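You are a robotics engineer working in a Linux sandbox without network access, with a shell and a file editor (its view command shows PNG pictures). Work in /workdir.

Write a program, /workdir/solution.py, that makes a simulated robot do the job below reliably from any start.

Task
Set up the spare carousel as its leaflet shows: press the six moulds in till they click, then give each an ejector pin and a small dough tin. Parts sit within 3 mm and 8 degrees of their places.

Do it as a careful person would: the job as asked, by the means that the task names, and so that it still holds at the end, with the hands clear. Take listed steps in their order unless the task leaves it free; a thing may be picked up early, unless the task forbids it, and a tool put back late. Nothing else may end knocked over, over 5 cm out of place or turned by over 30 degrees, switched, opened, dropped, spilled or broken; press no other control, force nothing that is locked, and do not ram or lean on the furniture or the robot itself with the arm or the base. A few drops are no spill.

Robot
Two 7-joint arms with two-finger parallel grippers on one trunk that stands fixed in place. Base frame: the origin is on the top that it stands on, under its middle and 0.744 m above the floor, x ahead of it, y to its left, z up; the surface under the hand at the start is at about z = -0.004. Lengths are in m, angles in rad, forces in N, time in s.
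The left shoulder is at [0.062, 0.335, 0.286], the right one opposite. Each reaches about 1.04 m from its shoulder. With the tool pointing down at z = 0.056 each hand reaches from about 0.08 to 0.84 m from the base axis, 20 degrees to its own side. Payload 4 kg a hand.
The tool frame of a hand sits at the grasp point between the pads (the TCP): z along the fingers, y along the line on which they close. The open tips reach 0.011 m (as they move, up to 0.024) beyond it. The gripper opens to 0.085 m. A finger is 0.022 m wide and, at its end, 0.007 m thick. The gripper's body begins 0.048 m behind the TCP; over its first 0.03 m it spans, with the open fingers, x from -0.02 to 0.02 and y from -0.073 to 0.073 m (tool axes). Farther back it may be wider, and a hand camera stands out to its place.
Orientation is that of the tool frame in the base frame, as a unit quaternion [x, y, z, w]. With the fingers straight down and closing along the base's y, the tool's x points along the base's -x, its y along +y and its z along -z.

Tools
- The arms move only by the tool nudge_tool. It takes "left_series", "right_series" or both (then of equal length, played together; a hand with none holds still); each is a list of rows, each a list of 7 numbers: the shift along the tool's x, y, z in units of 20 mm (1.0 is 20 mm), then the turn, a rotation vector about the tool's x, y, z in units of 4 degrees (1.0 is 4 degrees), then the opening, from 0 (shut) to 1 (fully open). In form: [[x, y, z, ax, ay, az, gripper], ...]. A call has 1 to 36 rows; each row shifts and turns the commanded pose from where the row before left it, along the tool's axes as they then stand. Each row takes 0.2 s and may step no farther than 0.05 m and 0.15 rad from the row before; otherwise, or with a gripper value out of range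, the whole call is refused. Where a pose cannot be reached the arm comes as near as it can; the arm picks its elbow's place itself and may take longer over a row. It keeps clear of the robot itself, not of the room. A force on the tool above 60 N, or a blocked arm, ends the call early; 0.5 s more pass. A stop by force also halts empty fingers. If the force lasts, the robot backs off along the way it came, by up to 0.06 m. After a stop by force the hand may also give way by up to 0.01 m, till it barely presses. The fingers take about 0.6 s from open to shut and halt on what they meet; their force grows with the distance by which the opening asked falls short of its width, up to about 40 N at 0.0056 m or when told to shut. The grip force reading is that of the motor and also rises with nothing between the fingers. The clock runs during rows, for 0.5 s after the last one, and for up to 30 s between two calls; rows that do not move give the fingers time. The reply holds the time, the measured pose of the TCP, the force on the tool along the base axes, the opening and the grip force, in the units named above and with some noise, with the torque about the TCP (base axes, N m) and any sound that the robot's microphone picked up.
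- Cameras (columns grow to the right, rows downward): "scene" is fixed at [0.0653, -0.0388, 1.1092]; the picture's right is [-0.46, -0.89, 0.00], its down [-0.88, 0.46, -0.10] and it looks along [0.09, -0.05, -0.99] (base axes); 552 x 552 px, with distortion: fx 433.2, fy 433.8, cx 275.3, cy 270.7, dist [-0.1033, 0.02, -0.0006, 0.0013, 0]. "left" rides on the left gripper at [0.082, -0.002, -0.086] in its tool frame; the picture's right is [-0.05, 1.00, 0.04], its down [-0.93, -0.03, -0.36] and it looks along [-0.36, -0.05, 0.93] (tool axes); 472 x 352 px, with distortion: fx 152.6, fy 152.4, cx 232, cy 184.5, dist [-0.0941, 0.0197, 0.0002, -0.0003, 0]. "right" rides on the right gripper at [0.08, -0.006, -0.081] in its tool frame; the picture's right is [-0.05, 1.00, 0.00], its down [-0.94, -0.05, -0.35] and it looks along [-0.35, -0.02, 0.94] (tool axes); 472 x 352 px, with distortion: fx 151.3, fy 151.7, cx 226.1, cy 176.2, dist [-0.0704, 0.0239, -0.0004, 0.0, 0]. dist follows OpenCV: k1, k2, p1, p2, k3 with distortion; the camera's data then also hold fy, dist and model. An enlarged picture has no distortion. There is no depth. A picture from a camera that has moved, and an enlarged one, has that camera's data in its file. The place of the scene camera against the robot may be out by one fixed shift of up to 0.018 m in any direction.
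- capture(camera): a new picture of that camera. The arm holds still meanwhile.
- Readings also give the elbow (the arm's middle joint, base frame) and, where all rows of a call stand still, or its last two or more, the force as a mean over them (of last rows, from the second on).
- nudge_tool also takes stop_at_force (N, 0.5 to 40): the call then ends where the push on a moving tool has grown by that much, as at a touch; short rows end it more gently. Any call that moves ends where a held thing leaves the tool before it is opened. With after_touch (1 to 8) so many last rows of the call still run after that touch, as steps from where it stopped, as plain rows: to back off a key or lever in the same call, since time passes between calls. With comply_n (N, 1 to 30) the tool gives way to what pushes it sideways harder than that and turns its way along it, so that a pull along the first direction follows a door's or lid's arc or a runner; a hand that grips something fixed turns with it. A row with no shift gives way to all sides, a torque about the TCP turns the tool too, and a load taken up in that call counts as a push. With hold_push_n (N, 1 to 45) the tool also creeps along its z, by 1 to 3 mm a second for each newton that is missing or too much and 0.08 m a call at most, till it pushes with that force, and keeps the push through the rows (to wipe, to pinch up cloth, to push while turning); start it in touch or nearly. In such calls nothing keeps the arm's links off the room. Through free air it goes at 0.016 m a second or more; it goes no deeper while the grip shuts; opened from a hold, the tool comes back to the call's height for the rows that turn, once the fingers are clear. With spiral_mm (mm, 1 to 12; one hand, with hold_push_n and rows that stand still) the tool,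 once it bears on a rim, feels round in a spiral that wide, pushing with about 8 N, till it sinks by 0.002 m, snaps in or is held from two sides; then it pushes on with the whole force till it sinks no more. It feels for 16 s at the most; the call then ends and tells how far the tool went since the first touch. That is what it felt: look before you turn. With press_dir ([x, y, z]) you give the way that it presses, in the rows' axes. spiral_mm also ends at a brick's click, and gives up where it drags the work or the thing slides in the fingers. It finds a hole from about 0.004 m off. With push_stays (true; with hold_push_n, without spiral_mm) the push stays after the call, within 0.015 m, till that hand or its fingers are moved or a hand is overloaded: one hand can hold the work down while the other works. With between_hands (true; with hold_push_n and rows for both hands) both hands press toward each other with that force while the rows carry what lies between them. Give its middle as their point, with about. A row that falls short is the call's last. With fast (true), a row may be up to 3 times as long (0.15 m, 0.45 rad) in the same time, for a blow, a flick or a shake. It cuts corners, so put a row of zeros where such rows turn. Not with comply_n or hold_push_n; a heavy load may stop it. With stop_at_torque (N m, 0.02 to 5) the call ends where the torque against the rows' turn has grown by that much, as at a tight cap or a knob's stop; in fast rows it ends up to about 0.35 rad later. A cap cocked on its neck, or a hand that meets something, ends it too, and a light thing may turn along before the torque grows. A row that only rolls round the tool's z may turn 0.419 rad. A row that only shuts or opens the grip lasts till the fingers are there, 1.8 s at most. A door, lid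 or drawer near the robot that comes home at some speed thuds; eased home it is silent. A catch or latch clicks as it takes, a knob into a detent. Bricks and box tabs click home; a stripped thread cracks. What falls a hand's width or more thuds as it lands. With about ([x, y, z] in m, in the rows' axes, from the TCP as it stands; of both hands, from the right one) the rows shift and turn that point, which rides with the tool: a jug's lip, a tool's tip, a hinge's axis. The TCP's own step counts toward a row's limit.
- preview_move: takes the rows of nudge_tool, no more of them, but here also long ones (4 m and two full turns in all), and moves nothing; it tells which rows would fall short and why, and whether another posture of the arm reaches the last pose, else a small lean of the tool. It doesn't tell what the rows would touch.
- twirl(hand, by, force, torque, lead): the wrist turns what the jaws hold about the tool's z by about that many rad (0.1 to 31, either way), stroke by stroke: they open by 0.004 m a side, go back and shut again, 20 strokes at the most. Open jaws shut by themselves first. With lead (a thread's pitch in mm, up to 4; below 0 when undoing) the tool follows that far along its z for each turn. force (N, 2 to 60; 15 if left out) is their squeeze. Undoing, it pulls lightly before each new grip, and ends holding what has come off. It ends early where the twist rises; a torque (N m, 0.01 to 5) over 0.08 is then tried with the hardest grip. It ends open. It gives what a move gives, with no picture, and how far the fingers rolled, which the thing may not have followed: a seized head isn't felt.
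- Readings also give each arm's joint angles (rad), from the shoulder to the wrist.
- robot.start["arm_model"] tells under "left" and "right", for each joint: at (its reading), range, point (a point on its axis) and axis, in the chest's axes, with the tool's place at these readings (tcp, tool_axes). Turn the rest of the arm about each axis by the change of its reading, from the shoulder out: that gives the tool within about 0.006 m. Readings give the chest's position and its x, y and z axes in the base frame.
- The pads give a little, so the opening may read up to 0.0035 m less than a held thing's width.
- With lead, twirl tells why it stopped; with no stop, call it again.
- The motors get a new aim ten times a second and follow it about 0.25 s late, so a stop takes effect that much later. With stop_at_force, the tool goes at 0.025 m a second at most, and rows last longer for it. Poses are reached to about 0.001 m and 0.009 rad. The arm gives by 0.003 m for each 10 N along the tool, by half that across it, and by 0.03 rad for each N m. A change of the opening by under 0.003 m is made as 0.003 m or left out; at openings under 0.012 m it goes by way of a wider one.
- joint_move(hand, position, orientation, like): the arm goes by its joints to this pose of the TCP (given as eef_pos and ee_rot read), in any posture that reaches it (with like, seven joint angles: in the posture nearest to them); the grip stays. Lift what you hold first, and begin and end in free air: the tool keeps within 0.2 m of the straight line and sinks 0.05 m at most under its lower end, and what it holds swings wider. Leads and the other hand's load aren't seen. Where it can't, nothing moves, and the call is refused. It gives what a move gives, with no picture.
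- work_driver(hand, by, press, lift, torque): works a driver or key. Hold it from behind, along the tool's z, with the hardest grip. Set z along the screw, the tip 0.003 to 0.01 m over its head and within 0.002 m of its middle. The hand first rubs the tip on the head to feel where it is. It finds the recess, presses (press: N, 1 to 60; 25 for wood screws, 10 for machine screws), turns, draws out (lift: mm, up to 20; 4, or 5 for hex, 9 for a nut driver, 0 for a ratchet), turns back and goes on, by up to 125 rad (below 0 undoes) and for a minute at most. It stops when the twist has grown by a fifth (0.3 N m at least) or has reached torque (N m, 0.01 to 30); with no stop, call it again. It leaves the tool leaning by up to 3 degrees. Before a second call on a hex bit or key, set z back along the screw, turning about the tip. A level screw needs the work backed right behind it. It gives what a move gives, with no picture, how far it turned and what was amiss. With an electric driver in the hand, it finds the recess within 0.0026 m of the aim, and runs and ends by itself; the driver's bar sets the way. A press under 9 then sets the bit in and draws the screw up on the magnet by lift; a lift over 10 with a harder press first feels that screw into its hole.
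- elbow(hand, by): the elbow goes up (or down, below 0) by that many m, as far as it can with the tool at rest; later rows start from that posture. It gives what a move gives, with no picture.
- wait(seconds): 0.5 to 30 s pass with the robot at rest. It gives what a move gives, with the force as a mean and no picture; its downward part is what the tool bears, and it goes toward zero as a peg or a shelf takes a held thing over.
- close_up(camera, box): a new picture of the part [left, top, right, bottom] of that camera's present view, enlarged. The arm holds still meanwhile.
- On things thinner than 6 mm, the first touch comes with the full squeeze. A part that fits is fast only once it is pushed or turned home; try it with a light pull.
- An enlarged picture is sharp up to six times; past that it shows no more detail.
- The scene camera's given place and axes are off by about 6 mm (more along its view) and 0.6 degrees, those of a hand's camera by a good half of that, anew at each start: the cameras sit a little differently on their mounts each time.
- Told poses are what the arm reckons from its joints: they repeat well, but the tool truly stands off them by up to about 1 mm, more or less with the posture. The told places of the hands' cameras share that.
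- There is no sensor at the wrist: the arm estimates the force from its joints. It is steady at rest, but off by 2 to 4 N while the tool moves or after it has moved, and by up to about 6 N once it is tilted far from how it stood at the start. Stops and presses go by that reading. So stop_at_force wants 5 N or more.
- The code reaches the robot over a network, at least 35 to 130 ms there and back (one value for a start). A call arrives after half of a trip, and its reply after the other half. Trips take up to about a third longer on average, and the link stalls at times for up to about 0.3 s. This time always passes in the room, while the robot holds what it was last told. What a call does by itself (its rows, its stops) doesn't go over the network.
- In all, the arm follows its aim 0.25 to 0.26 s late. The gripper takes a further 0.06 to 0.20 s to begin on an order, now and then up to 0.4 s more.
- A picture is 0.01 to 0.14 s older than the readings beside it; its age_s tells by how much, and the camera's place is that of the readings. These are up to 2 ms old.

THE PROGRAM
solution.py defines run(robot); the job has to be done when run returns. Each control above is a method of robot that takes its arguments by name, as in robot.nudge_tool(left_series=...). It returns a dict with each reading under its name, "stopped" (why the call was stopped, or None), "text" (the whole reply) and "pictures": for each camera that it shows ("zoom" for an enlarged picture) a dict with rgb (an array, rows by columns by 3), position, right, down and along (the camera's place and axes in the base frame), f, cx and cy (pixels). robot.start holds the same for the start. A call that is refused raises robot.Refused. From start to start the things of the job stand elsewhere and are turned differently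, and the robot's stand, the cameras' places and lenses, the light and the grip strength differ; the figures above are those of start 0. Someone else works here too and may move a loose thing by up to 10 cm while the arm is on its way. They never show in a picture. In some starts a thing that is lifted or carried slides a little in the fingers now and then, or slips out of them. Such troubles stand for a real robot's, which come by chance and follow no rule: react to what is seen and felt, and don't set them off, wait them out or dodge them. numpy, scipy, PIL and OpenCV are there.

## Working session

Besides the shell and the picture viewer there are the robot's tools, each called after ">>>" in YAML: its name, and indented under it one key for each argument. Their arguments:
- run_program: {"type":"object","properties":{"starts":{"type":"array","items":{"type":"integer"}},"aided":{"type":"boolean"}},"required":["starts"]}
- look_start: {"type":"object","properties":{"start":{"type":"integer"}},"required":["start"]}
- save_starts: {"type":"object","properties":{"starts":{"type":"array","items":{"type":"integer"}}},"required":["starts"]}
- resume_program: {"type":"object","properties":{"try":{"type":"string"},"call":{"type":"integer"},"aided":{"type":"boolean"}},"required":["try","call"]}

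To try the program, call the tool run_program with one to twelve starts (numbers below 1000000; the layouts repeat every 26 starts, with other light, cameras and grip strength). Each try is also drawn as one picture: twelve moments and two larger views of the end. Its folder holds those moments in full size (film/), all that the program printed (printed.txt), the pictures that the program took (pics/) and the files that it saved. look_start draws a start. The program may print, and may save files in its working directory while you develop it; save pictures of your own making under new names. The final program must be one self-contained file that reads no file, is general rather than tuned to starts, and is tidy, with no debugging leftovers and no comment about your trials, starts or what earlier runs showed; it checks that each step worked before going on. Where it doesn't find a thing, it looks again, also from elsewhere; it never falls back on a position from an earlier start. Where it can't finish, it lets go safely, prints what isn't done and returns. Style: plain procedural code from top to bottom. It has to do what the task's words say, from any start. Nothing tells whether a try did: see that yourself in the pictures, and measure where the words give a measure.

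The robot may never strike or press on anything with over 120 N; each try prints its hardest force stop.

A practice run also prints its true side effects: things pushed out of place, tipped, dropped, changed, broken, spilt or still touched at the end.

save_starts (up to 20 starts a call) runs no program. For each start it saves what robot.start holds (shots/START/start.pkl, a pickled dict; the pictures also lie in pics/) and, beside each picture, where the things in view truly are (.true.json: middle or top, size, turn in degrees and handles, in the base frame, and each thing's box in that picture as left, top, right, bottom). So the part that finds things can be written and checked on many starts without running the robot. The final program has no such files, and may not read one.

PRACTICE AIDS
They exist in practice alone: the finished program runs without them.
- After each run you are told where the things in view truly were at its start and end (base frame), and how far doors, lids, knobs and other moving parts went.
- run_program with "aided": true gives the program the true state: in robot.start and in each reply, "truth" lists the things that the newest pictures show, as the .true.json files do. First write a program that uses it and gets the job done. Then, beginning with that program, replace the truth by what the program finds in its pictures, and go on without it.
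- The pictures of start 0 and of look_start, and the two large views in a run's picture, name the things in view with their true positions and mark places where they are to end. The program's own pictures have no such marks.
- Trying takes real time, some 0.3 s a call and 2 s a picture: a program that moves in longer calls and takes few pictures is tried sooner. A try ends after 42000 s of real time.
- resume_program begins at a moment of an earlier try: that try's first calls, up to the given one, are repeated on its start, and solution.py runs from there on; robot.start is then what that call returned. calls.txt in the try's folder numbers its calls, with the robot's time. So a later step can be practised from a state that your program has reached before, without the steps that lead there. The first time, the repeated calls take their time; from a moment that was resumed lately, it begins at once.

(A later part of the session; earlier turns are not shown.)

```bash
cd /workdir; cat dev/p5_survey.py dev/p6_plan.py dev/log.py dev/mk.sh; cat dev/t.py dev/m.py dev/tr.py
```

```text
# ---------------------------------------------------------------- getting to know the bench

def raise_hands(job):
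    """Bring both hands above all that stands on the bench, and in from the wall."""
    for hand in SIDE:
        place, _ = tool_pose(job.now, hand)
        place[2] = SURVEY_HEIGHT
        slide(job, hand, place)
        slide(job, hand, place - max(apart(place, SHOULDER[hand]) - 0.42, 0) * level(bearing_of(hand, place)))


def stations(job, bearings):
    """Places high over the work from which to look: hand, bearing from its shoulder, and place."""
    for hand, degrees in product(("left", "right"), bearings):
        bearing = SIDE[hand] * np.radians(degrees)
        place = SHOULDER[hand] * [1, 1, 0] + 0.38 * level(bearing) + SURVEY_HEIGHT * UP
        if apart(place, job.middle) < 0.66:
            yield hand, bearing, place


def tiles(job, hand, bearing, place):
    """Two enlarged pictures of the bench under a station."""
    under = np.r_[place[:2], job.middle[2]]
    return [look(job, hand, around(under + out * level(bearing), 0.19)) for out in (-0.13, 0.2)]


def survey(job):
    """Pictures of the whole work place: sets of three for depth, and enlarged ones for the parts."""
    triples, enlarged = [], []
    for hand, bearing, place in stations(job, (60, 30, 0, -30, -60, -90, -120)):
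        park(job, other_hand(hand))
        heading = bearing + SIDE[hand] * np.pi / 2
        if travel(job, hand, place + 0.045 * level(bearing), pointing(heading)):
            enlarged += tiles(job, hand, bearing, place)
            outer = capture(job, hand)
            slide(job, hand, place)
            middle = capture(job, hand)
            slide(job, hand, place - 0.045 * level(heading))
            triples.append([middle, outer, capture(job, hand)])
    return triples, enlarged


def map_clutter(job, triples):
    """Columns for all that stands on the bench, and for the wall behind the leaflets."""
    columns = cloud_columns([raised_points(triple, bench_height(job)) for triple in triples])
    from_robot = apart(columns[:, None], np.array(TRUNK_COLUMNS)).min(1)
    job.clutter = columns[from_robot > 0.09]
    tall = columns[(from_robot > 0.25) & (columns[:, 3] > 0.2)]
    if len(tall) > 30:
        slope, offset = np.polyfit(tall[:, 1], tall[:, 0], 1)
        behind = [offset + 0.02, 0] + 50 * unit(np.array([1, -slope]))
        job.clutter = np.vstack([job.clutter, (*behind, 50, 2.0)])


def clear_clutter(job, top, radius):
    """Drop the columns that only stand for a thing that is known by itself."""
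    job.clutter = job.clutter[(apart(job.clutter, top) > radius + 0.022) | (job.clutter[:, 3] > top[2] + 0.03)]


def feel_disc(job, hand):
    """The height of the disc, by a light touch between its seats; None if that fails."""
    between = (job.seats + np.roll(job.seats, 1, 0)) / 2
    spot = min(job.middle + 0.65 * (between - job.middle), key=lambda spot: abs(apart(spot, SHOULDER[hand]) - 0.4))
    axes = pointing(bearing_of(hand, spot) - 1.7)
    place = spot + tip_reach(0) * UP
    set_jaws(job, hand, 0)
    if not travel(job, hand, place + 0.04 * UP, axes):
        return None
    slide(job, hand, place + 0.018 * UP, axes, 0.005, stop_at_force=6)
    above = lower(job, hand, place - 0.02 * UP, axes, 5, 0.001) - 0.02
    rise(job, hand, 0.08)
    return spot[2] + above if abs(above) < 0.018 else None


def calibrate(job, hand):
    """Find how a hand's camera is mounted from views of the empty seats; the first hand also measures the disc."""
    sightings = []
    for height, turn, aside in ((0.22, 1.7, 0), (SURVEY_HEIGHT, 0.7, 0.12), (0.22, 0, 0),
                                (SURVEY_HEIGHT, -0.7, -0.12), (0.22, -1.7, 0)):
        picture = view_from_above(job, hand, job.middle, 0.135, height, turn, aside)
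        pixels = sight_seats(picture, job.middle, 0.035) if picture else []
        if len(pixels) >= 3:
            sightings.append((picture, pixels))
    if len(sightings) < 3:
        return False
    if job.camera_error:
        job.camera_error[hand] = adjust_camera(sightings, job.middle[2], 0.0001)[0]
        return True
    _, job.middle, turn, job.scale = adjust_camera(sightings, job.middle[2], 0.01)
    job.seats = seat_places(job.middle, turn, job.scale)
    clear_clutter(job, job.middle, DISC_RADIUS * job.scale)
    height = feel_disc(job, hand)
    if height is None:
        return False
    job.camera_error[hand], job.middle, turn, job.scale = adjust_camera(sightings, height, 0.0001)
    job.seats = seat_places(job.middle, turn, job.scale)
    return True


def remember(job, part):
    """Enter a part in the list of loose parts, unless it is only a detail of something else."""
    near = [other for other in job.loose
            if apart(other.top, part.top) < 0.4 * (WIDTH[other.kind] + WIDTH[part.kind])]
    buried = (apart(job.clutter, part.top) < 0.012) & (job.clutter[:, 3] > part.top[2] + 0.03)
    if buried.sum() > 1 or any((other.kind != "pin", other.share) > (part.kind != "pin", part.share) for other in near):
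        return
    job.loose = [other for other in job.loose if not any(other is old for old in near)] + [part]
    clear_clutter(job, part.top, WIDTH[part.kind] * job.scale / 2)


def forget(job, part):
    job.loose = [other for other in job.loose if other is not part]


def behind_carousel(job, picture, point):
    """Whether the line of sight to a point passes through the carousel or the parts on it."""
    pixel = project(picture, point)
    return any(apart(on_level(picture, pixel, job.middle[2] + above)[0], job.middle) < share * DISC_RADIUS * job.scale
               for above, share in ((0, 1.0), (SEATED_TOP["mould"] * any(job.filled), 0.95)))


def notice(job, picture):
    """Remember the parts that a picture shows standing on the bench or the tray."""
    for kind in KINDS[min(job.filled):]:
        height = bench_height(job) + (HEIGHT[kind] + TRAY_TOP * (kind == "tin")) * job.scale
        for part in upright_parts(picture, kind, job.scale, height):
            if not behind_carousel(job, picture, part.top):
                remember(job, part)


def explore(job):
    """Find the carousel, the things around it and the loose parts; False if the carousel isn't found."""
    job.middle, _ = find_disc([as_picture(picture) for picture in job.robot.start["pictures"].values()])
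    raise_hands(job)
    triples, enlarged = survey(job)
    map_clutter(job, triples)
    for hand in sorted(SIDE, key=lambda hand: apart(job.middle, SHOULDER[hand])):
        if apart(job.middle, SHOULDER[hand]) < 0.78 and not calibrate(job, hand):
            calibrate(job, hand)
    for picture in enlarged:
        notice(job, correct(picture, job.camera_error.get(picture.hand, np.zeros(6))))
    return bool(job.camera_error)


# ---------------------------------------------------------------- choosing grips

def grip_place(job, kind, top, axis, axes):
    """Where the tool stands when it pinches a part."""
    return top - PINCH[kind] * axis - (tip_reach(WIDTH[kind] * job.scale) - BITE[kind]) * axes[..., 2]


def seated_top(job, kind, seat):
    return job.seats[seat] + SEATED_TOP[kind] * job.scale * UP


def best_heading(job, hand, kind, top, axis, lean, columns):
    """Cost and tool axes of the roomiest way to hold a part at this pose with this lean against its axis."""
    if axis[2] > 0.97:
        axes = pointing(np.arange(36) * np.pi / 18, lean)
    else:
        foot, slant = np.arctan2(-axis[1], -axis[0]), np.arccos(axis[2])
        axes = pointing(foot + np.array([0, np.pi]), lean + np.array([slant, -slant]))
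    places = grip_place(job, kind, top, axis, axes)
    joints, above = posture(hand, places, axes), posture(hand, places + LIFT * UP, axes)
    usable = within_limits(joints) & within_limits(above) & (abs(joints - above)[:, 4] < 0.8)
    if not usable.any():
        return np.inf, None
    places, axes, joints = places[usable], axes[usable], joints[usable]
    tight = crowding(hand, joints, hand_spheres(WIDTH[kind] * job.scale + JAW_ROOM), columns)
    cost = (tight ** 2).sum(1) + 0.02 * joints[:, 6] ** 2 + 0.1 * joints[:, 4] ** 2 + 4 * (joints[:, 3] - 2.42).clip(0)
    for failed_hand, failed_place, failed_axes in job.failed:
        alike = (apart(places, failed_place) < 0.02) & (np.abs(axes - failed_axes).max((1, 2)) < 0.35)
        cost += 2.0 * alike * (failed_hand == hand)
    cost[tight.max(1) > 1] = np.inf
    return cost.min(), axes[cost.argmin()]


def choose(job, kind):
    """The part, seat, hand and tool axes to go on with, so that the other parts find seats too; or None."""
    parts = [part for part in job.loose if part.kind == kind]
    seats = [seat for seat in range(6) if job.filled[seat] == KINDS.index(kind)]
    costs, plans = np.full((len(parts), len(seats)), 100.0), {}
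    for lean, hand in product(LEANS, job.camera_error):
        parked = posture(other_hand(hand), *parking_pose(job, other_hand(hand)))
        takes = [best_heading(job, hand, kind, part.top, part.axis, lean, obstacles(job, hand, parked, part))
                 for part in parts]
        puts = [best_heading(job, hand, kind, seated_top(job, kind, seat), UP, lean, obstacles(job, hand, parked, seat))
                for seat in seats]
        for row, column in np.ndindex(costs.shape):
            cost = takes[row][0] + puts[column][0] + 2 * lean ** 2 + 0.5 * abs(lean) + 0.4 * (hand in job.parked)
            if cost < costs[row, column]:
                costs[row, column] = cost
                plans[row, column] = SimpleNamespace(hand=hand, part=parts[row], seat=seats[column], lean=lean,
                                                     take_axes=takes[row][1], put_axes=puts[column][1], cost=cost)
    costs += np.reshape([4 * max(0.55 - part.share, 0) for part in parts], (-1, 1))
    pairs = [pair for pair in zip(*linear_sum_assignment(costs)) if pair in plans]
    return plans[min(pairs, key=lambda pair: costs[pair])] if pairs else None


# ---- dev logging
np.set_printoptions(precision=4, suppress=True, linewidth=200)
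_command = command
def command(job, control, **a):
    t0 = job.now["t"]
    hand = a.get("hand") or ("left" if "left_series" in a else "right")
    rows = a.get(hand + "_series")
    what = "jm %s q %s" % (np.array(a["position"]), np.round(a["like"], 2)) if "like" in a else "nudge n%d d%s g%.1f %s" % (len(rows), np.round(np.sum(rows, 0)[:3] * 20, 1), rows[-1][6] * 85, {k: v for k, v in a.items() if "series" not in k}) if rows else str(a)
    try:
        ok = _command(job, control, **a)
    except job.robot.Refused as e:
        print("  !! REFUSED", hand, what, e)
        raise
    r = job.now
    x = [l for l in r["text"].split("\n") if not l.startswith(("t:", "left_", "right_", "chest", "left joints", "right joints"))]
    x = [l[:42] + "..force" if "changed by as much" in l else l for l in x]
    print("   %.0f %s %s -> %s F%s op %.1f/%.0f q3 %.2f %s" % (r["t"], hand[0], what, np.array(r[hand + "_eef_pos"]), r[hand + "_wrist_force"], r[hand + "_opening"] * 1000, r[hand + "_grasp_force"], r[hand + "_joint angles"][2], x or ""))
    return ok
_run = run
def run(robot):
    import traceback
    try:
        _run(robot)
    except Exception:
        traceback.print_exc(file=__import__("sys").stdout)
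        print("CRASH")
    print("." * 1500)
cd /workdir; cat dev/p[0-9]*.py dev/log.py > solution.py; python3 -m pyflakes solution.py 2>/dev/null; python3 -c "import solution"; wc -l dev/p[0-9]*.py | tail -1
import sys,json,glob,os,time,pickle
sys.path.insert(0,'/workdir/dev'); os.system('sh /workdir/dev/build.sh')
import sol as S
from sol import *
np.set_printoptions(precision=4,suppress=True,linewidth=170)
def load(f,hand=None):
    f=f[:-4] if f.endswith('.png') else f
    c=json.load(open(f+'.json')); c['rgb']=cv2.imread(f+'.png')[:,:,::-1].copy(); p=as_picture(c,hand); p.name=f.split('/')[-1]; return p
def draw(pic,kind,scale,top,axis=UP,im=None,k=2,col=(0,0,255)):
    if im is None: im=cv2.resize(pic.rgb[:,:,::-1],None,fx=k,fy=k,interpolation=cv2.INTER_CUBIC)
    pts,_=visible_edges(kind,*view_of(pic,top,axis)); ac=unit(np.cross(axis,pic.place-top)); F=np.stack([np.cross(ac,axis),ac,axis])
    for u in project(pic,top+scale*pts@F): cv2.circle(im,tuple(int(x) for x in np.round(((u+.5)*k-.5)*8)),6,col,-1,cv2.LINE_AA,3)
    return im
def mont(ims,cols,out='dev/v/b.png'):
    ims=list(ims)
    while len(ims)%cols: ims.append(ims[0]*0)
    cv2.imwrite(out,np.vstack([np.hstack(ims[i:i+cols]) for i in range(0,len(ims),cols)]))
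import sys,cv2,numpy as np
out=sys.argv[1]; cols=int(sys.argv[2]); W=int(sys.argv[3]); fs=sys.argv[4:]
ims=[]
for f in fs:
    im=cv2.imread(f); im=cv2.resize(im,(W,int(im.shape[0]*W/im.shape[1])),interpolation=cv2.INTER_CUBIC if W>im.shape[1] else cv2.INTER_AREA)
    cv2.putText(im,f.split('/')[-1][:-4],(3,14),0,0.5,(0,0,255),1); ims.append(im)
H=max(i.shape[0] for i in ims)
ims=[np.vstack([i,np.zeros((H-i.shape[0],W,3),np.uint8)]) for i in ims]
while len(ims)%cols: ims.append(ims[0]*0)
cv2.imwrite(out,np.vstack([np.hstack(ims[i:i+cols]) for i in range(0,len(ims),cols)]))
import json,glob,sys,pickle
for i in sys.argv[1:]:
    T={}
    for f in glob.glob(f'shots/{i}/pics/*.true.json'):
        for t in json.load(open(f))['things']:
            T[(t['name'],tuple(t['centre']))]=t
    s=pickle.load(open(f'shots/{i}/start.pkl','rb'))
    print('---',i,s['left_eef_pos'],s['right_eef_pos'],s['pictures']['scene']['position'],s['pictures']['left']['f'],s['pictures']['right']['f'])
    names=sorted(set(k[0] for k in T))
    for n in names:
        L=[t for k,t in T.items() if k[0]==n]
        print(n[-5:],len(L),L[0]['size'],set(tuple(t['foot_top_z']) for t in L),set(t['tilt'] for t in L),' '.join('%d,%d'%(t['centre'][0]*1000,t['centre'][1]*1000) for t in L))
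```

```bash
cd /workdir; ls; ls dev; ls runs; ls runs/006_start0 runs/006_start0/pics; cat dev/build.sh; python3 dev/tr.py 0 7
```

```text
dev
pics
runs
shots
solution.py
start0
base.py
build.sh
cal.pkl
cal.py
cal2.py
clouds.pkl
jobs.pkl
k0.py
k1.py
log.py
m.py
mast.py
mast2.py
meas0.py
mk.sh
mont.py
p1_head.py
p2_vision.py
p3_arm.py
p4_move.py
p5_survey.py
p6_plan.py
pins.npy
prof.py
prof2.py
prof3.py
sol.py
sv0.py
sv1.py
sv2.py
sv3.py
sv4.py
t.py
tr.py
v
003_start0
005_start0
006_start0
007_start0
007_start16
007_start7
008_start0
008_start15
008_start16
008_start20
008_start24
008_start3
008_start8
008_start9
runs/006_start0:
calls.txt
film
film.png
pics
printed.txt
solution.py

runs/006_start0/pics:
000_left.json
000_left.png
000_right.json
000_right.png
000_scene.json
000_scene.png
031_zoom.json
031_zoom.png
035_right.json
035_right.png
036_zoom.json
036_zoom.png
037_zoom.json
037_zoom.png
040_zoom.json
040_zoom.png
063_zoom.json
063_zoom.png
064_right.json
064_right.png
070_zoom.json
070_zoom.png
075_zoom.json
075_zoom.png
080_zoom.json
080_zoom.png
085_zoom.json
085_zoom.png
087_zoom.json
087_zoom.png
094_zoom.json
094_zoom.png
102_zoom.json
102_zoom.png
103_scene.json
103_scene.png
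cd /workdir; cat dev/p[0-9]*.py > dev/sol.py
--- 0 [0.4594, 0.0255, 0.3608] [0.4162, -0.47, 0.2946] [ 0.0653 -0.0388  1.1092] 152.6 151.3
h tin 6 [0.052, 0.05, 0.017] {(0.0, 0.016)} {0} 188,-467 191,-540 260,-472 233,-594 370,-502 305,-591
mould 4 [0.054, 0.056, 0.033] {(-0.004, 0.029)} {0} 166,-224 191,45 364,-12 451,102
r pin 6 [0.023, 0.022, 0.037] {(-0.004, 0.033)} {0} 72,91 472,-160 49,-109 147,-95 253,-11 507,152
--- 7 [0.3759, -0.0046, 0.2615] [0.4339, -0.6144, 0.3227] [-0.0086 -0.3435  1.4691] 180.9 155.8
h tin 6 [0.05, 0.049, 0.016] {(-0.005, 0.011)} {0} 349,-550 383,-653 431,-530 454,-646 501,-541 521,-612
mould 4 [0.052, 0.055, 0.032] {(-0.01, 0.023)} {0} 60,-176 99,-19 345,-57 198,-2
r pin 6 [0.022, 0.022, 0.036] {(-0.01, 0.026), (-0.004, 0.031)} {0} 489,-328 460,55 567,-388 206,-383 197,-264 217,-102
```

View /workdir/start0/pics/000_scene.png

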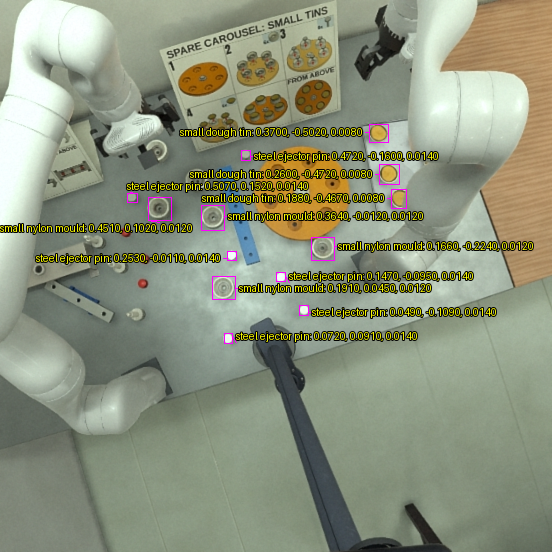

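```bash
cd /workdir; python3 dev/m.py dev/v/a.png 4 472 runs/006_start0/pics/0[3-9]*.png runs/006_start0/pics/102_zoom.png; cat runs/006_start0/printed.txt | cut -c1-220 | head -120
```

```text
jm left [ 0.5  -0.06  0.    1.95  0.    1.26 -1.89] [-0.066  0.004 -0.056 -0.004 -0.005  0.003  0.014] err [-0.2 -0.3  0. ] [0.09 0.07 0.12] dt 12.9
jm left [ 0.66  0.3   0.    2.08  0.    0.76 -2.05] [-0.017  0.002 -0.016 -0.004  0.005  0.004  0.002] err [-0.1 -0.2  0. ] [ 0.16 -0.01  0.28] dt 2.3
go left [0.33 0.12 0.04] err mm [ 0.4  0.4 -0.4] [-0.16  0.01 -0.29] None t 16.5 F [-0.3, 0.3, -0.9] op 0.0852 0.2 []
go left [0.33 0.12 0.03] err mm [ 0.4  0.1 -0.4] [-0.09 -0.07  0.12] None t 17.3 F [0.8, -0.5, 0.8] op 0.0852 0.0 []
nudge {} 18.5 [0.33, 0.1198, 0.0301] [0.768, 0.64, 0.0, 0.001] F [0.7, -0.5, 0.3] op 0.0852 0.1
nudge {'stop_at_force': 5} 24.6 [0.3299, 0.1198, 0.0067] [0.768, 0.64, 0.0, 0.0] F [0.5, -0.1, 1.2] op 0.0852 0.3
    >> ["stopped in row 27 (left hand): the force on the tool changed by as much as was asked; the commanded pose now lies on the row's line, as far along as the tool got"]
nudge {} 25.7 [0.3299, 0.1198, 0.0067] [0.768, 0.64, 0.0, 0.001] F [0.3, -0.1, 1.0] op 0.0852 0.2
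go left [0.33 0.12 0.03] err mm [-0.2 -0.4 -0.4] [-0.09 -0.07  0.28] None t 27.1 F [0.2, -0.1, -0.9] op 0.0545 0.1 []
nudge {} 28.3 [0.3298, 0.1197, 0.0296] [0.768, 0.64, 0.0, 0.001] F [0.3, -0.2, -0.8] op 0.0545 0.1
nudge {'stop_at_force': 5} 32.4 [0.3301, 0.1197, 0.0161] [0.769, 0.639, 0.0, 0.0] F [-0.5, -0.5, -0.5] op 0.0545 0.0
    >> ["stopped in row 17 (left hand): the force on the tool changed by as much as was asked; the commanded pose now lies on the row's line, as far along as the tool got"]
nudge {} 33.6 [0.3302, 0.1196, 0.0161] [0.769, 0.639, 0.0, 0.0] F [-0.7, -0.4, -0.8] op 0.0545 0.6
go left [0.33 0.12 0.03] err mm [-0.5  0.7 -0.2] [-0.09 -0.07 -0.29] None t 34.9 F [0.3, 0.6, -0.6] op 0.0223 0.1 []
nudge {} 36.1 [0.3294, 0.1207, 0.0297] [0.766, 0.643, 0.0, 0.0] F [0.3, 0.6, -0.6] op 0.0223 0.1
nudge {'stop_at_force': 5} 39.1 [0.3302, 0.1203, 0.0197] [0.766, 0.643, 0.0, 0.0] F [0.7, 0.5, 0.6] op 0.0223 0.1
    >> ["stopped in row 12 (left hand): the force on the tool changed by as much as was asked; the commanded pose now lies on the row's line, as far along as the tool got"]
nudge {} 40.3 [0.3303, 0.1202, 0.0197] [0.766, 0.643, 0.0, 0.0] F [0.6, 0.4, 0.3] op 0.0223 0.4
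go left [0.33 0.12 0.03] err mm [-0.2  0.3  0. ] [ 0.    0.   -0.29] None t 41.6 F [0.1, 0.3, -1.2] op 0.0 28.1 []
nudge {} 42.8 [0.3298, 0.1203, 0.0299] [0.766, 0.643, 0.0, 0.0] F [0.1, 0.3, -1.1] op 0.0 28.1
nudge {'stop_at_force': 5} 46.1 [0.3291, 0.1206, 0.0199] [0.766, 0.643, 0.0, 0.0] F [0.0, -0.2, -0.5] op 0.0 28.7
    >> ["stopped in row 13 (left hand): the force on the tool changed by as much as was asked; the commanded pose now lies on the row's line, as far along as the tool got"]
nudge {} 47.3 [0.3292, 0.1205, 0.02] [0.766, 0.643, 0.0, 0.0] F [0.0, -0.4, -0.7] op 0.0 28.2
go left [0.33 0.12 0.2 ] err mm [ 0.3  0.1 -0.4] [-0.09 -0.07  0.03] None t 48.9 F [1.2, -1.3, -1.6] op 0.0852 0.0 []
jm left [ 0.1   0.13  0.    2.11  0.    0.91 -1.49] [ 0.073 -0.001  0.091  0.001 -0.017 -0.001  0.027] err [ 0.   0.4 -0.3] [-0.01 -0.16 -0.13] dt 2.3
jm right [ 0.81  0.49  0.    1.77 -0.    0.89 -0.81] [-0.01  -0.002 -0.014  0.002  0.014 -0.004 -0.011] err [-0.3  0.   0.1] [-0.11  0.34 -0.11] dt 5.8
zoom [0.364, -0.012, 0.029] [195. 151. 270. 207.] 6.23 times; it has an f, cx and cy of its own
go right [ 0.364 -0.012  0.036] err mm [-0.5  0.1 -0.9] [ 0.11 -0.34 -0.11] None t 58.3 F [1.1, -0.7, 0.8] op 0.072 0.1 []
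[0.792, 0.696, -0.014, 1.873, 0.007, 0.576, -0.808]
nudge {} 59.5 [0.3633, -0.0122, 0.0365] [1.0, 0.001, -0.003, -0.001] F [1.9, -1.0, -0.4] op 0.0552 40.1
go right [ 0.364 -0.012  0.12 ] err mm [ 0.8  0.3 -0.5] [-0.11  0.    0.34] None t 61.1 F [-0.1, -0.6, -2.6] op 0.0552 40.3 []
zoom [0.364, -0.012, 0.11] [168. 180. 312. 287.] 3.13 times; it has an f, cx and cy of its own
zoom [0.364, -0.012, 0.1] [245. 299. 298. 339.] 6.97 times; it has an f, cx and cy of its own
go right [ 0.3259 -0.161   0.111 ] err mm [-0.4  0.  -0. ] [0.11 0.11 0.23] None t 63.0 F [0.6, -0.5, -0.9] op 0.0552 39.3 []
zoom [ 0.3259 -0.161   0.041 ] [175. 150. 295. 240.] 3.82 times; it has an f, cx and cy of its own
jm left [ 0.66  0.3   0.    2.08  0.    0.76 -2.05] [-0.008  0.001 -0.007 -0.     0.002 -0.     0.002] err [-0.3 -0.2 -0.2] [0.   0.   0.03] dt 2.6
go left [0.33 0.08 0.03] err mm [0.2 0.1 0.1] [ 0.16 -0.01  0.03] None t 67.0 F [-1.1, 0.0, -0.4] op 0.0852 0.1 []
go right [ 0.3259 -0.161   0.086 ] err mm [ 0.1 -0.1 -0.3] [-0.23 -0.23  0.34] None t 67.8 F [1.6, 0.6, 3.1] op 0.0552 40.2 []
refused 378 is not a number from 0 to 352
nudge {'stop_at_force': 6} 70.5 [0.3258, -0.1605, 0.0795] [1.0, -0.003, -0.002, 0.002] F [1.0, -0.9, 0.6] op 0.0552 39.3
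    >> ["stopped in row 10 (right hand): the force on the tool changed by as much as was asked; the commanded pose now lies on the row's line, as far along as the tool got"]
nudge {} 71.7 [0.3261, -0.1605, 0.0796] [1.0, -0.003, -0.003, 0.002] F [-2.0, 0.3, 1.0] op 0.0552 40.1
refused 378 is not a number from 0 to 352
nudge {} 73.0 [0.3259, -0.1604, 0.0794] [1.0, -0.002, 0.0, 0.0] F [-2.1, 0.8, 4.1] op 0.0552 39.6
nudge {} 74.2 [0.3256, -0.1598, 0.0787] [1.0, -0.001, 0.0, 0.0] F [-3.8, 1.7, 10.1] op 0.0552 39.5
nudge {} 75.4 [0.3258, -0.16, 0.0749] [1.0, -0.002, -0.002, -0.002] F [-0.2, 3.5, 4.5] op 0.0552 39.7
nudge {} 76.6 [0.3258, -0.1599, 0.0749] [1.0, -0.002, -0.002, -0.002] F [-1.5, 2.7, 10.6] op 0.0552 40.2
nudge {} 77.8 [0.3259, -0.1598, 0.0748] [1.0, -0.002, -0.001, -0.002] F [-2.4, 2.1, 15.9] op 0.0552 39.9
nudge {} 79.2 [0.326, -0.1597, 0.0748] [1.0, -0.002, -0.001, -0.002] F [-2.9, 1.8, 18.5] op 0.0552 39.9
nudge {} 80.4 [0.326, -0.1597, 0.0747] [1.0, -0.002, -0.001, -0.002] F [-3.9, 1.3, 23.7] op 0.0552 40.1
nudge {} 81.6 [0.3257, -0.1596, 0.0735] [1.0, -0.002, 0.0, -0.003] F [-7.0, 0.5, 26.4] op 0.0552 39.9
    >> ['heard: snap']
nudge {} 82.8 [0.3257, -0.1596, 0.0734] [1.0, -0.002, 0.0, -0.004] F [-7.0, -1.2, 31.3] op 0.0552 39.6
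nudge {} 84.0 [0.3257, -0.1596, 0.0734] [1.0, -0.002, 0.001, -0.004] F [-7.9, -2.0, 36.5] op 0.0552 39.6
refused 378 is not a number from 0 to 352
nudge {} 85.3 [0.3257, -0.1596, 0.0734] [1.0, -0.002, 0.0, -0.004] F [-2.1, 3.5, 4.7] op 0.0552 39.5
nudge {} 86.9 [0.3257, -0.1596, 0.0734] [1.0, -0.002, 0.0, -0.005] F [2.2, -0.6, -0.8] op 0.0725 0.0
go right [ 0.3259 -0.161   0.161 ] err mm [ 1.1 -1.  -2.2] [-0.46  0.23  0.34] None t 88.3 F [1.1, -0.8, -0.5] op 0.0725 0.0 []
refused 378 is not a number from 0 to 352
zoom [ 0.3259 -0.161   0.061 ] [181. 148. 284. 225.] 4.50 times; it has an f, cx and cy of its own
go left [0.33 0.12 0.2 ] err mm [-0.1  0.3  0.2] [-0.09 -0.07  0.03] None t 90.4 F [-0.4, 0.3, -0.5] op 0.0852 0.0 []
jm left [ 0.1   0.13  0.    2.11  0.    0.91 -1.49] [ 0.026 -0.001  0.04   0.    -0.01   0.001  0.02 ] err [0.1 0.8 0. ] [-0.01 -0.16 -0.04] dt 2.4
go right [ 0.253 -0.011  0.16 ] err mm [-1.3  0.3 -0.8] [-0.34 -0.23 -0.34] None t 94.6 F [0.6, -1.5, -0.1] op 0.0516 0.0 []
go right [ 0.253 -0.011  0.09 ] err mm [-0.3 -0.5  0.4] [-0.   -0.11 -0.23] None t 95.8 F [1.3, -0.1, -0.7] op 0.0516 0.0 []
zoom [0.253, -0.011, 0.033] [184. 162. 287. 239.] 4.48 times; it has an f, cx and cy of its own
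go right [ 0.253 -0.011  0.05 ] err mm [ 0.5  0.7 -0.2] [-0.   -0.11  0.34] None t 96.9 F [0.8, 0.7, 0.5] op 0.0425 0.0 []
nudge {} 98.6 [0.2535, -0.0104, 0.0498] [1.0, -0.003, 0.002, -0.004] F [1.9, 0.5, -0.5] op 0.0228 38.8
go right [ 0.253 -0.011  0.15 ] err mm [0.5 0.5 0.6] [-0.34 -0.11 -0.11] None t 99.8 F [1.7, -0.4, -0.6] op 0.0228 39.1 []
zoom [0.253, -0.011, 0.12] [192. 182. 284. 251.] 4.96 times; it has an f, cx and cy of its own
go right [ 0.3259 -0.161   0.131 ] err mm [-0.6 -0.9 -0.6] [-0.34  0.11 -0.  ] None t 101.5 F [1.7, 0.7, 0.7] op 0.0228 39.1 []
jm left [ 0.66  0.3   0.    2.08  0.    0.76 -2.05] [-0.019  0.001 -0.019 -0.     0.007 -0.    -0.003] err [ 0.1 -0.6 -0.2] [0.   0.   0.03] dt 2.5
go left [0.33 0.08 0.03] err mm [ 0.   0.2 -0.4] [0.   0.   0.03] None t 105.3 F [-0.1, -1.7, -0.3] op 0.0852 0.0 []
refused 429 is not a number from 0 to 352
zoom [ 0.3259 -0.161   0.071 ] [184. 162. 286. 238.] 4.54 times; it has an f, cx and cy of its own
nudge {'stop_at_force': 6} 110.0 [0.3271, -0.1595, 0.0935] [1.0, 0.001, 0.003, -0.002] F [2.3, 2.5, 1.9] op 0.0228 39.5
refused 380 is not a number from 0 to 352
nudge {} 111.0 [0.3252, -0.1608, 0.0926] [1.0, 0.001, 0.003, -0.001] F [1.3, 0.6, 0.9] op 0.0343 0.2
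go right [ 0.3259 -0.161   0.161 ] err mm [ 0.6 -0.8  0.7] [-0.   -0.11  0.34] None t 112.0 F [0.5, 0.5, -1.0] op 0.0725 0.0 []
zoom [ 0.3259 -0.161   0.061 ] [192. 154. 274. 215.] 5.70 times; it has an f, cx and cy of its own
go right [ 0.37  -0.502  0.16 ] err mm [ 1.  -0.1 -0.1] [-0.11  0.03 -0.29] None t 114.7 F [1.3, -1.2, -1.7] op 0.0725 0.0 []
zoom [0.37, -0.502, 0.016] [198. 149. 266. 199.] 6.90 times; it has an f, cx and cy of its own
go right [ 0.37  -0.502  0.033] err mm [-0.4  0.3 -0.2] [-0.28 -0.16  0.18] None t 116.2 F [1.0, -0.9, 0.2] op 0.0643 0.2 []
nudge {} 117.4 [0.3697, -0.5016, 0.0329] [0.963, -0.269, -0.001, 0.002] F [1.3, -1.1, 0.3] op 0.0564 0.1
nudge {} 118.6 [0.3697, -0.5016, 0.0328] [0.963, -0.269, -0.001, 0.002] F [1.3, -1.2, 0.2] op 0.0523 0.0
nudge {} 119.6 [0.3697, -0.5015, 0.033] [0.963, -0.269, -0.001, 0.002] F [1.2, -1.0, 0.6] op 0.0511 17.2
go right [ 0.37  -0.502  0.13 ] err mm [-0.1 -0.4 -0.1] [ 0.11 -0.03  0.18] None t 120.9 F [0.5, 0.9, 1.3] op 0.0511 17.8 []
zoom [0.37, -0.502, 0.11] [172. 175. 304. 274.] 3.42 times; it has an f, cx and cy of its own
go right [ 0.3259 -0.161   0.131 ] err mm [-1.8  0.1 -0.2] [-0.   -0.32 -0.65] None t 123.8 F [1.0, -1.1, -0.8] op 0.0511 17.0 []
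go right [ 0.3259 -0.161   0.106 ] err mm [ 1.  -0.3  0.3] [-0.08 -0.08  0.32] None t 124.6 F [1.8, 1.0, 0.0] op 0.0511 16.7 []
refused 399 is not a number from 0 to 352
nudge {'stop_at_force': 5} 129.3 [0.3266, -0.1602, 0.0904] [-0.705, 0.709, 0.002, 0.001] F [2.4, 2.0, 0.4] op 0.0511 17.0
    >> ["stopped in row 20 (right hand): the force on the tool changed by as much as was asked; the commanded pose now lies on the row's line, as far along as the tool got"]
refused 399 is not a number from 0 to 352
nudge {} 130.4 [0.3265, -0.162, 0.0902] [-0.705, 0.71, -0.001, -0.001] F [2.3, -0.3, -1.8] op 0.0641 0.1
go right [ 0.3259 -0.161   0.161 ] err mm [-0.2  1.5 -0.1] [ 0.24 -0.08 -0.16] None t 131.4 F [1.6, 1.8, 0.9] op 0.072 0.1 []
zoom [ 0.3259 -0.161   0.061 ] [193. 153. 275. 214.] 5.70 times; it has an f, cx and cy of its own
refused 399 is not a number from 0 to 352
[{'name': 'steel ejector pin', 'centre': [0.327, -0.159, 0.038], 'size': [0.023, 0.022, 0.037], 'yaw': -176.0, 'tilt': 0, 'foot_top_z': [0.019, 0.056]}, {'name': 'small dough tin', 'centre': [0.327, -0.16, 0.065], 'size'
............................................................................................................................................................................................................................
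```

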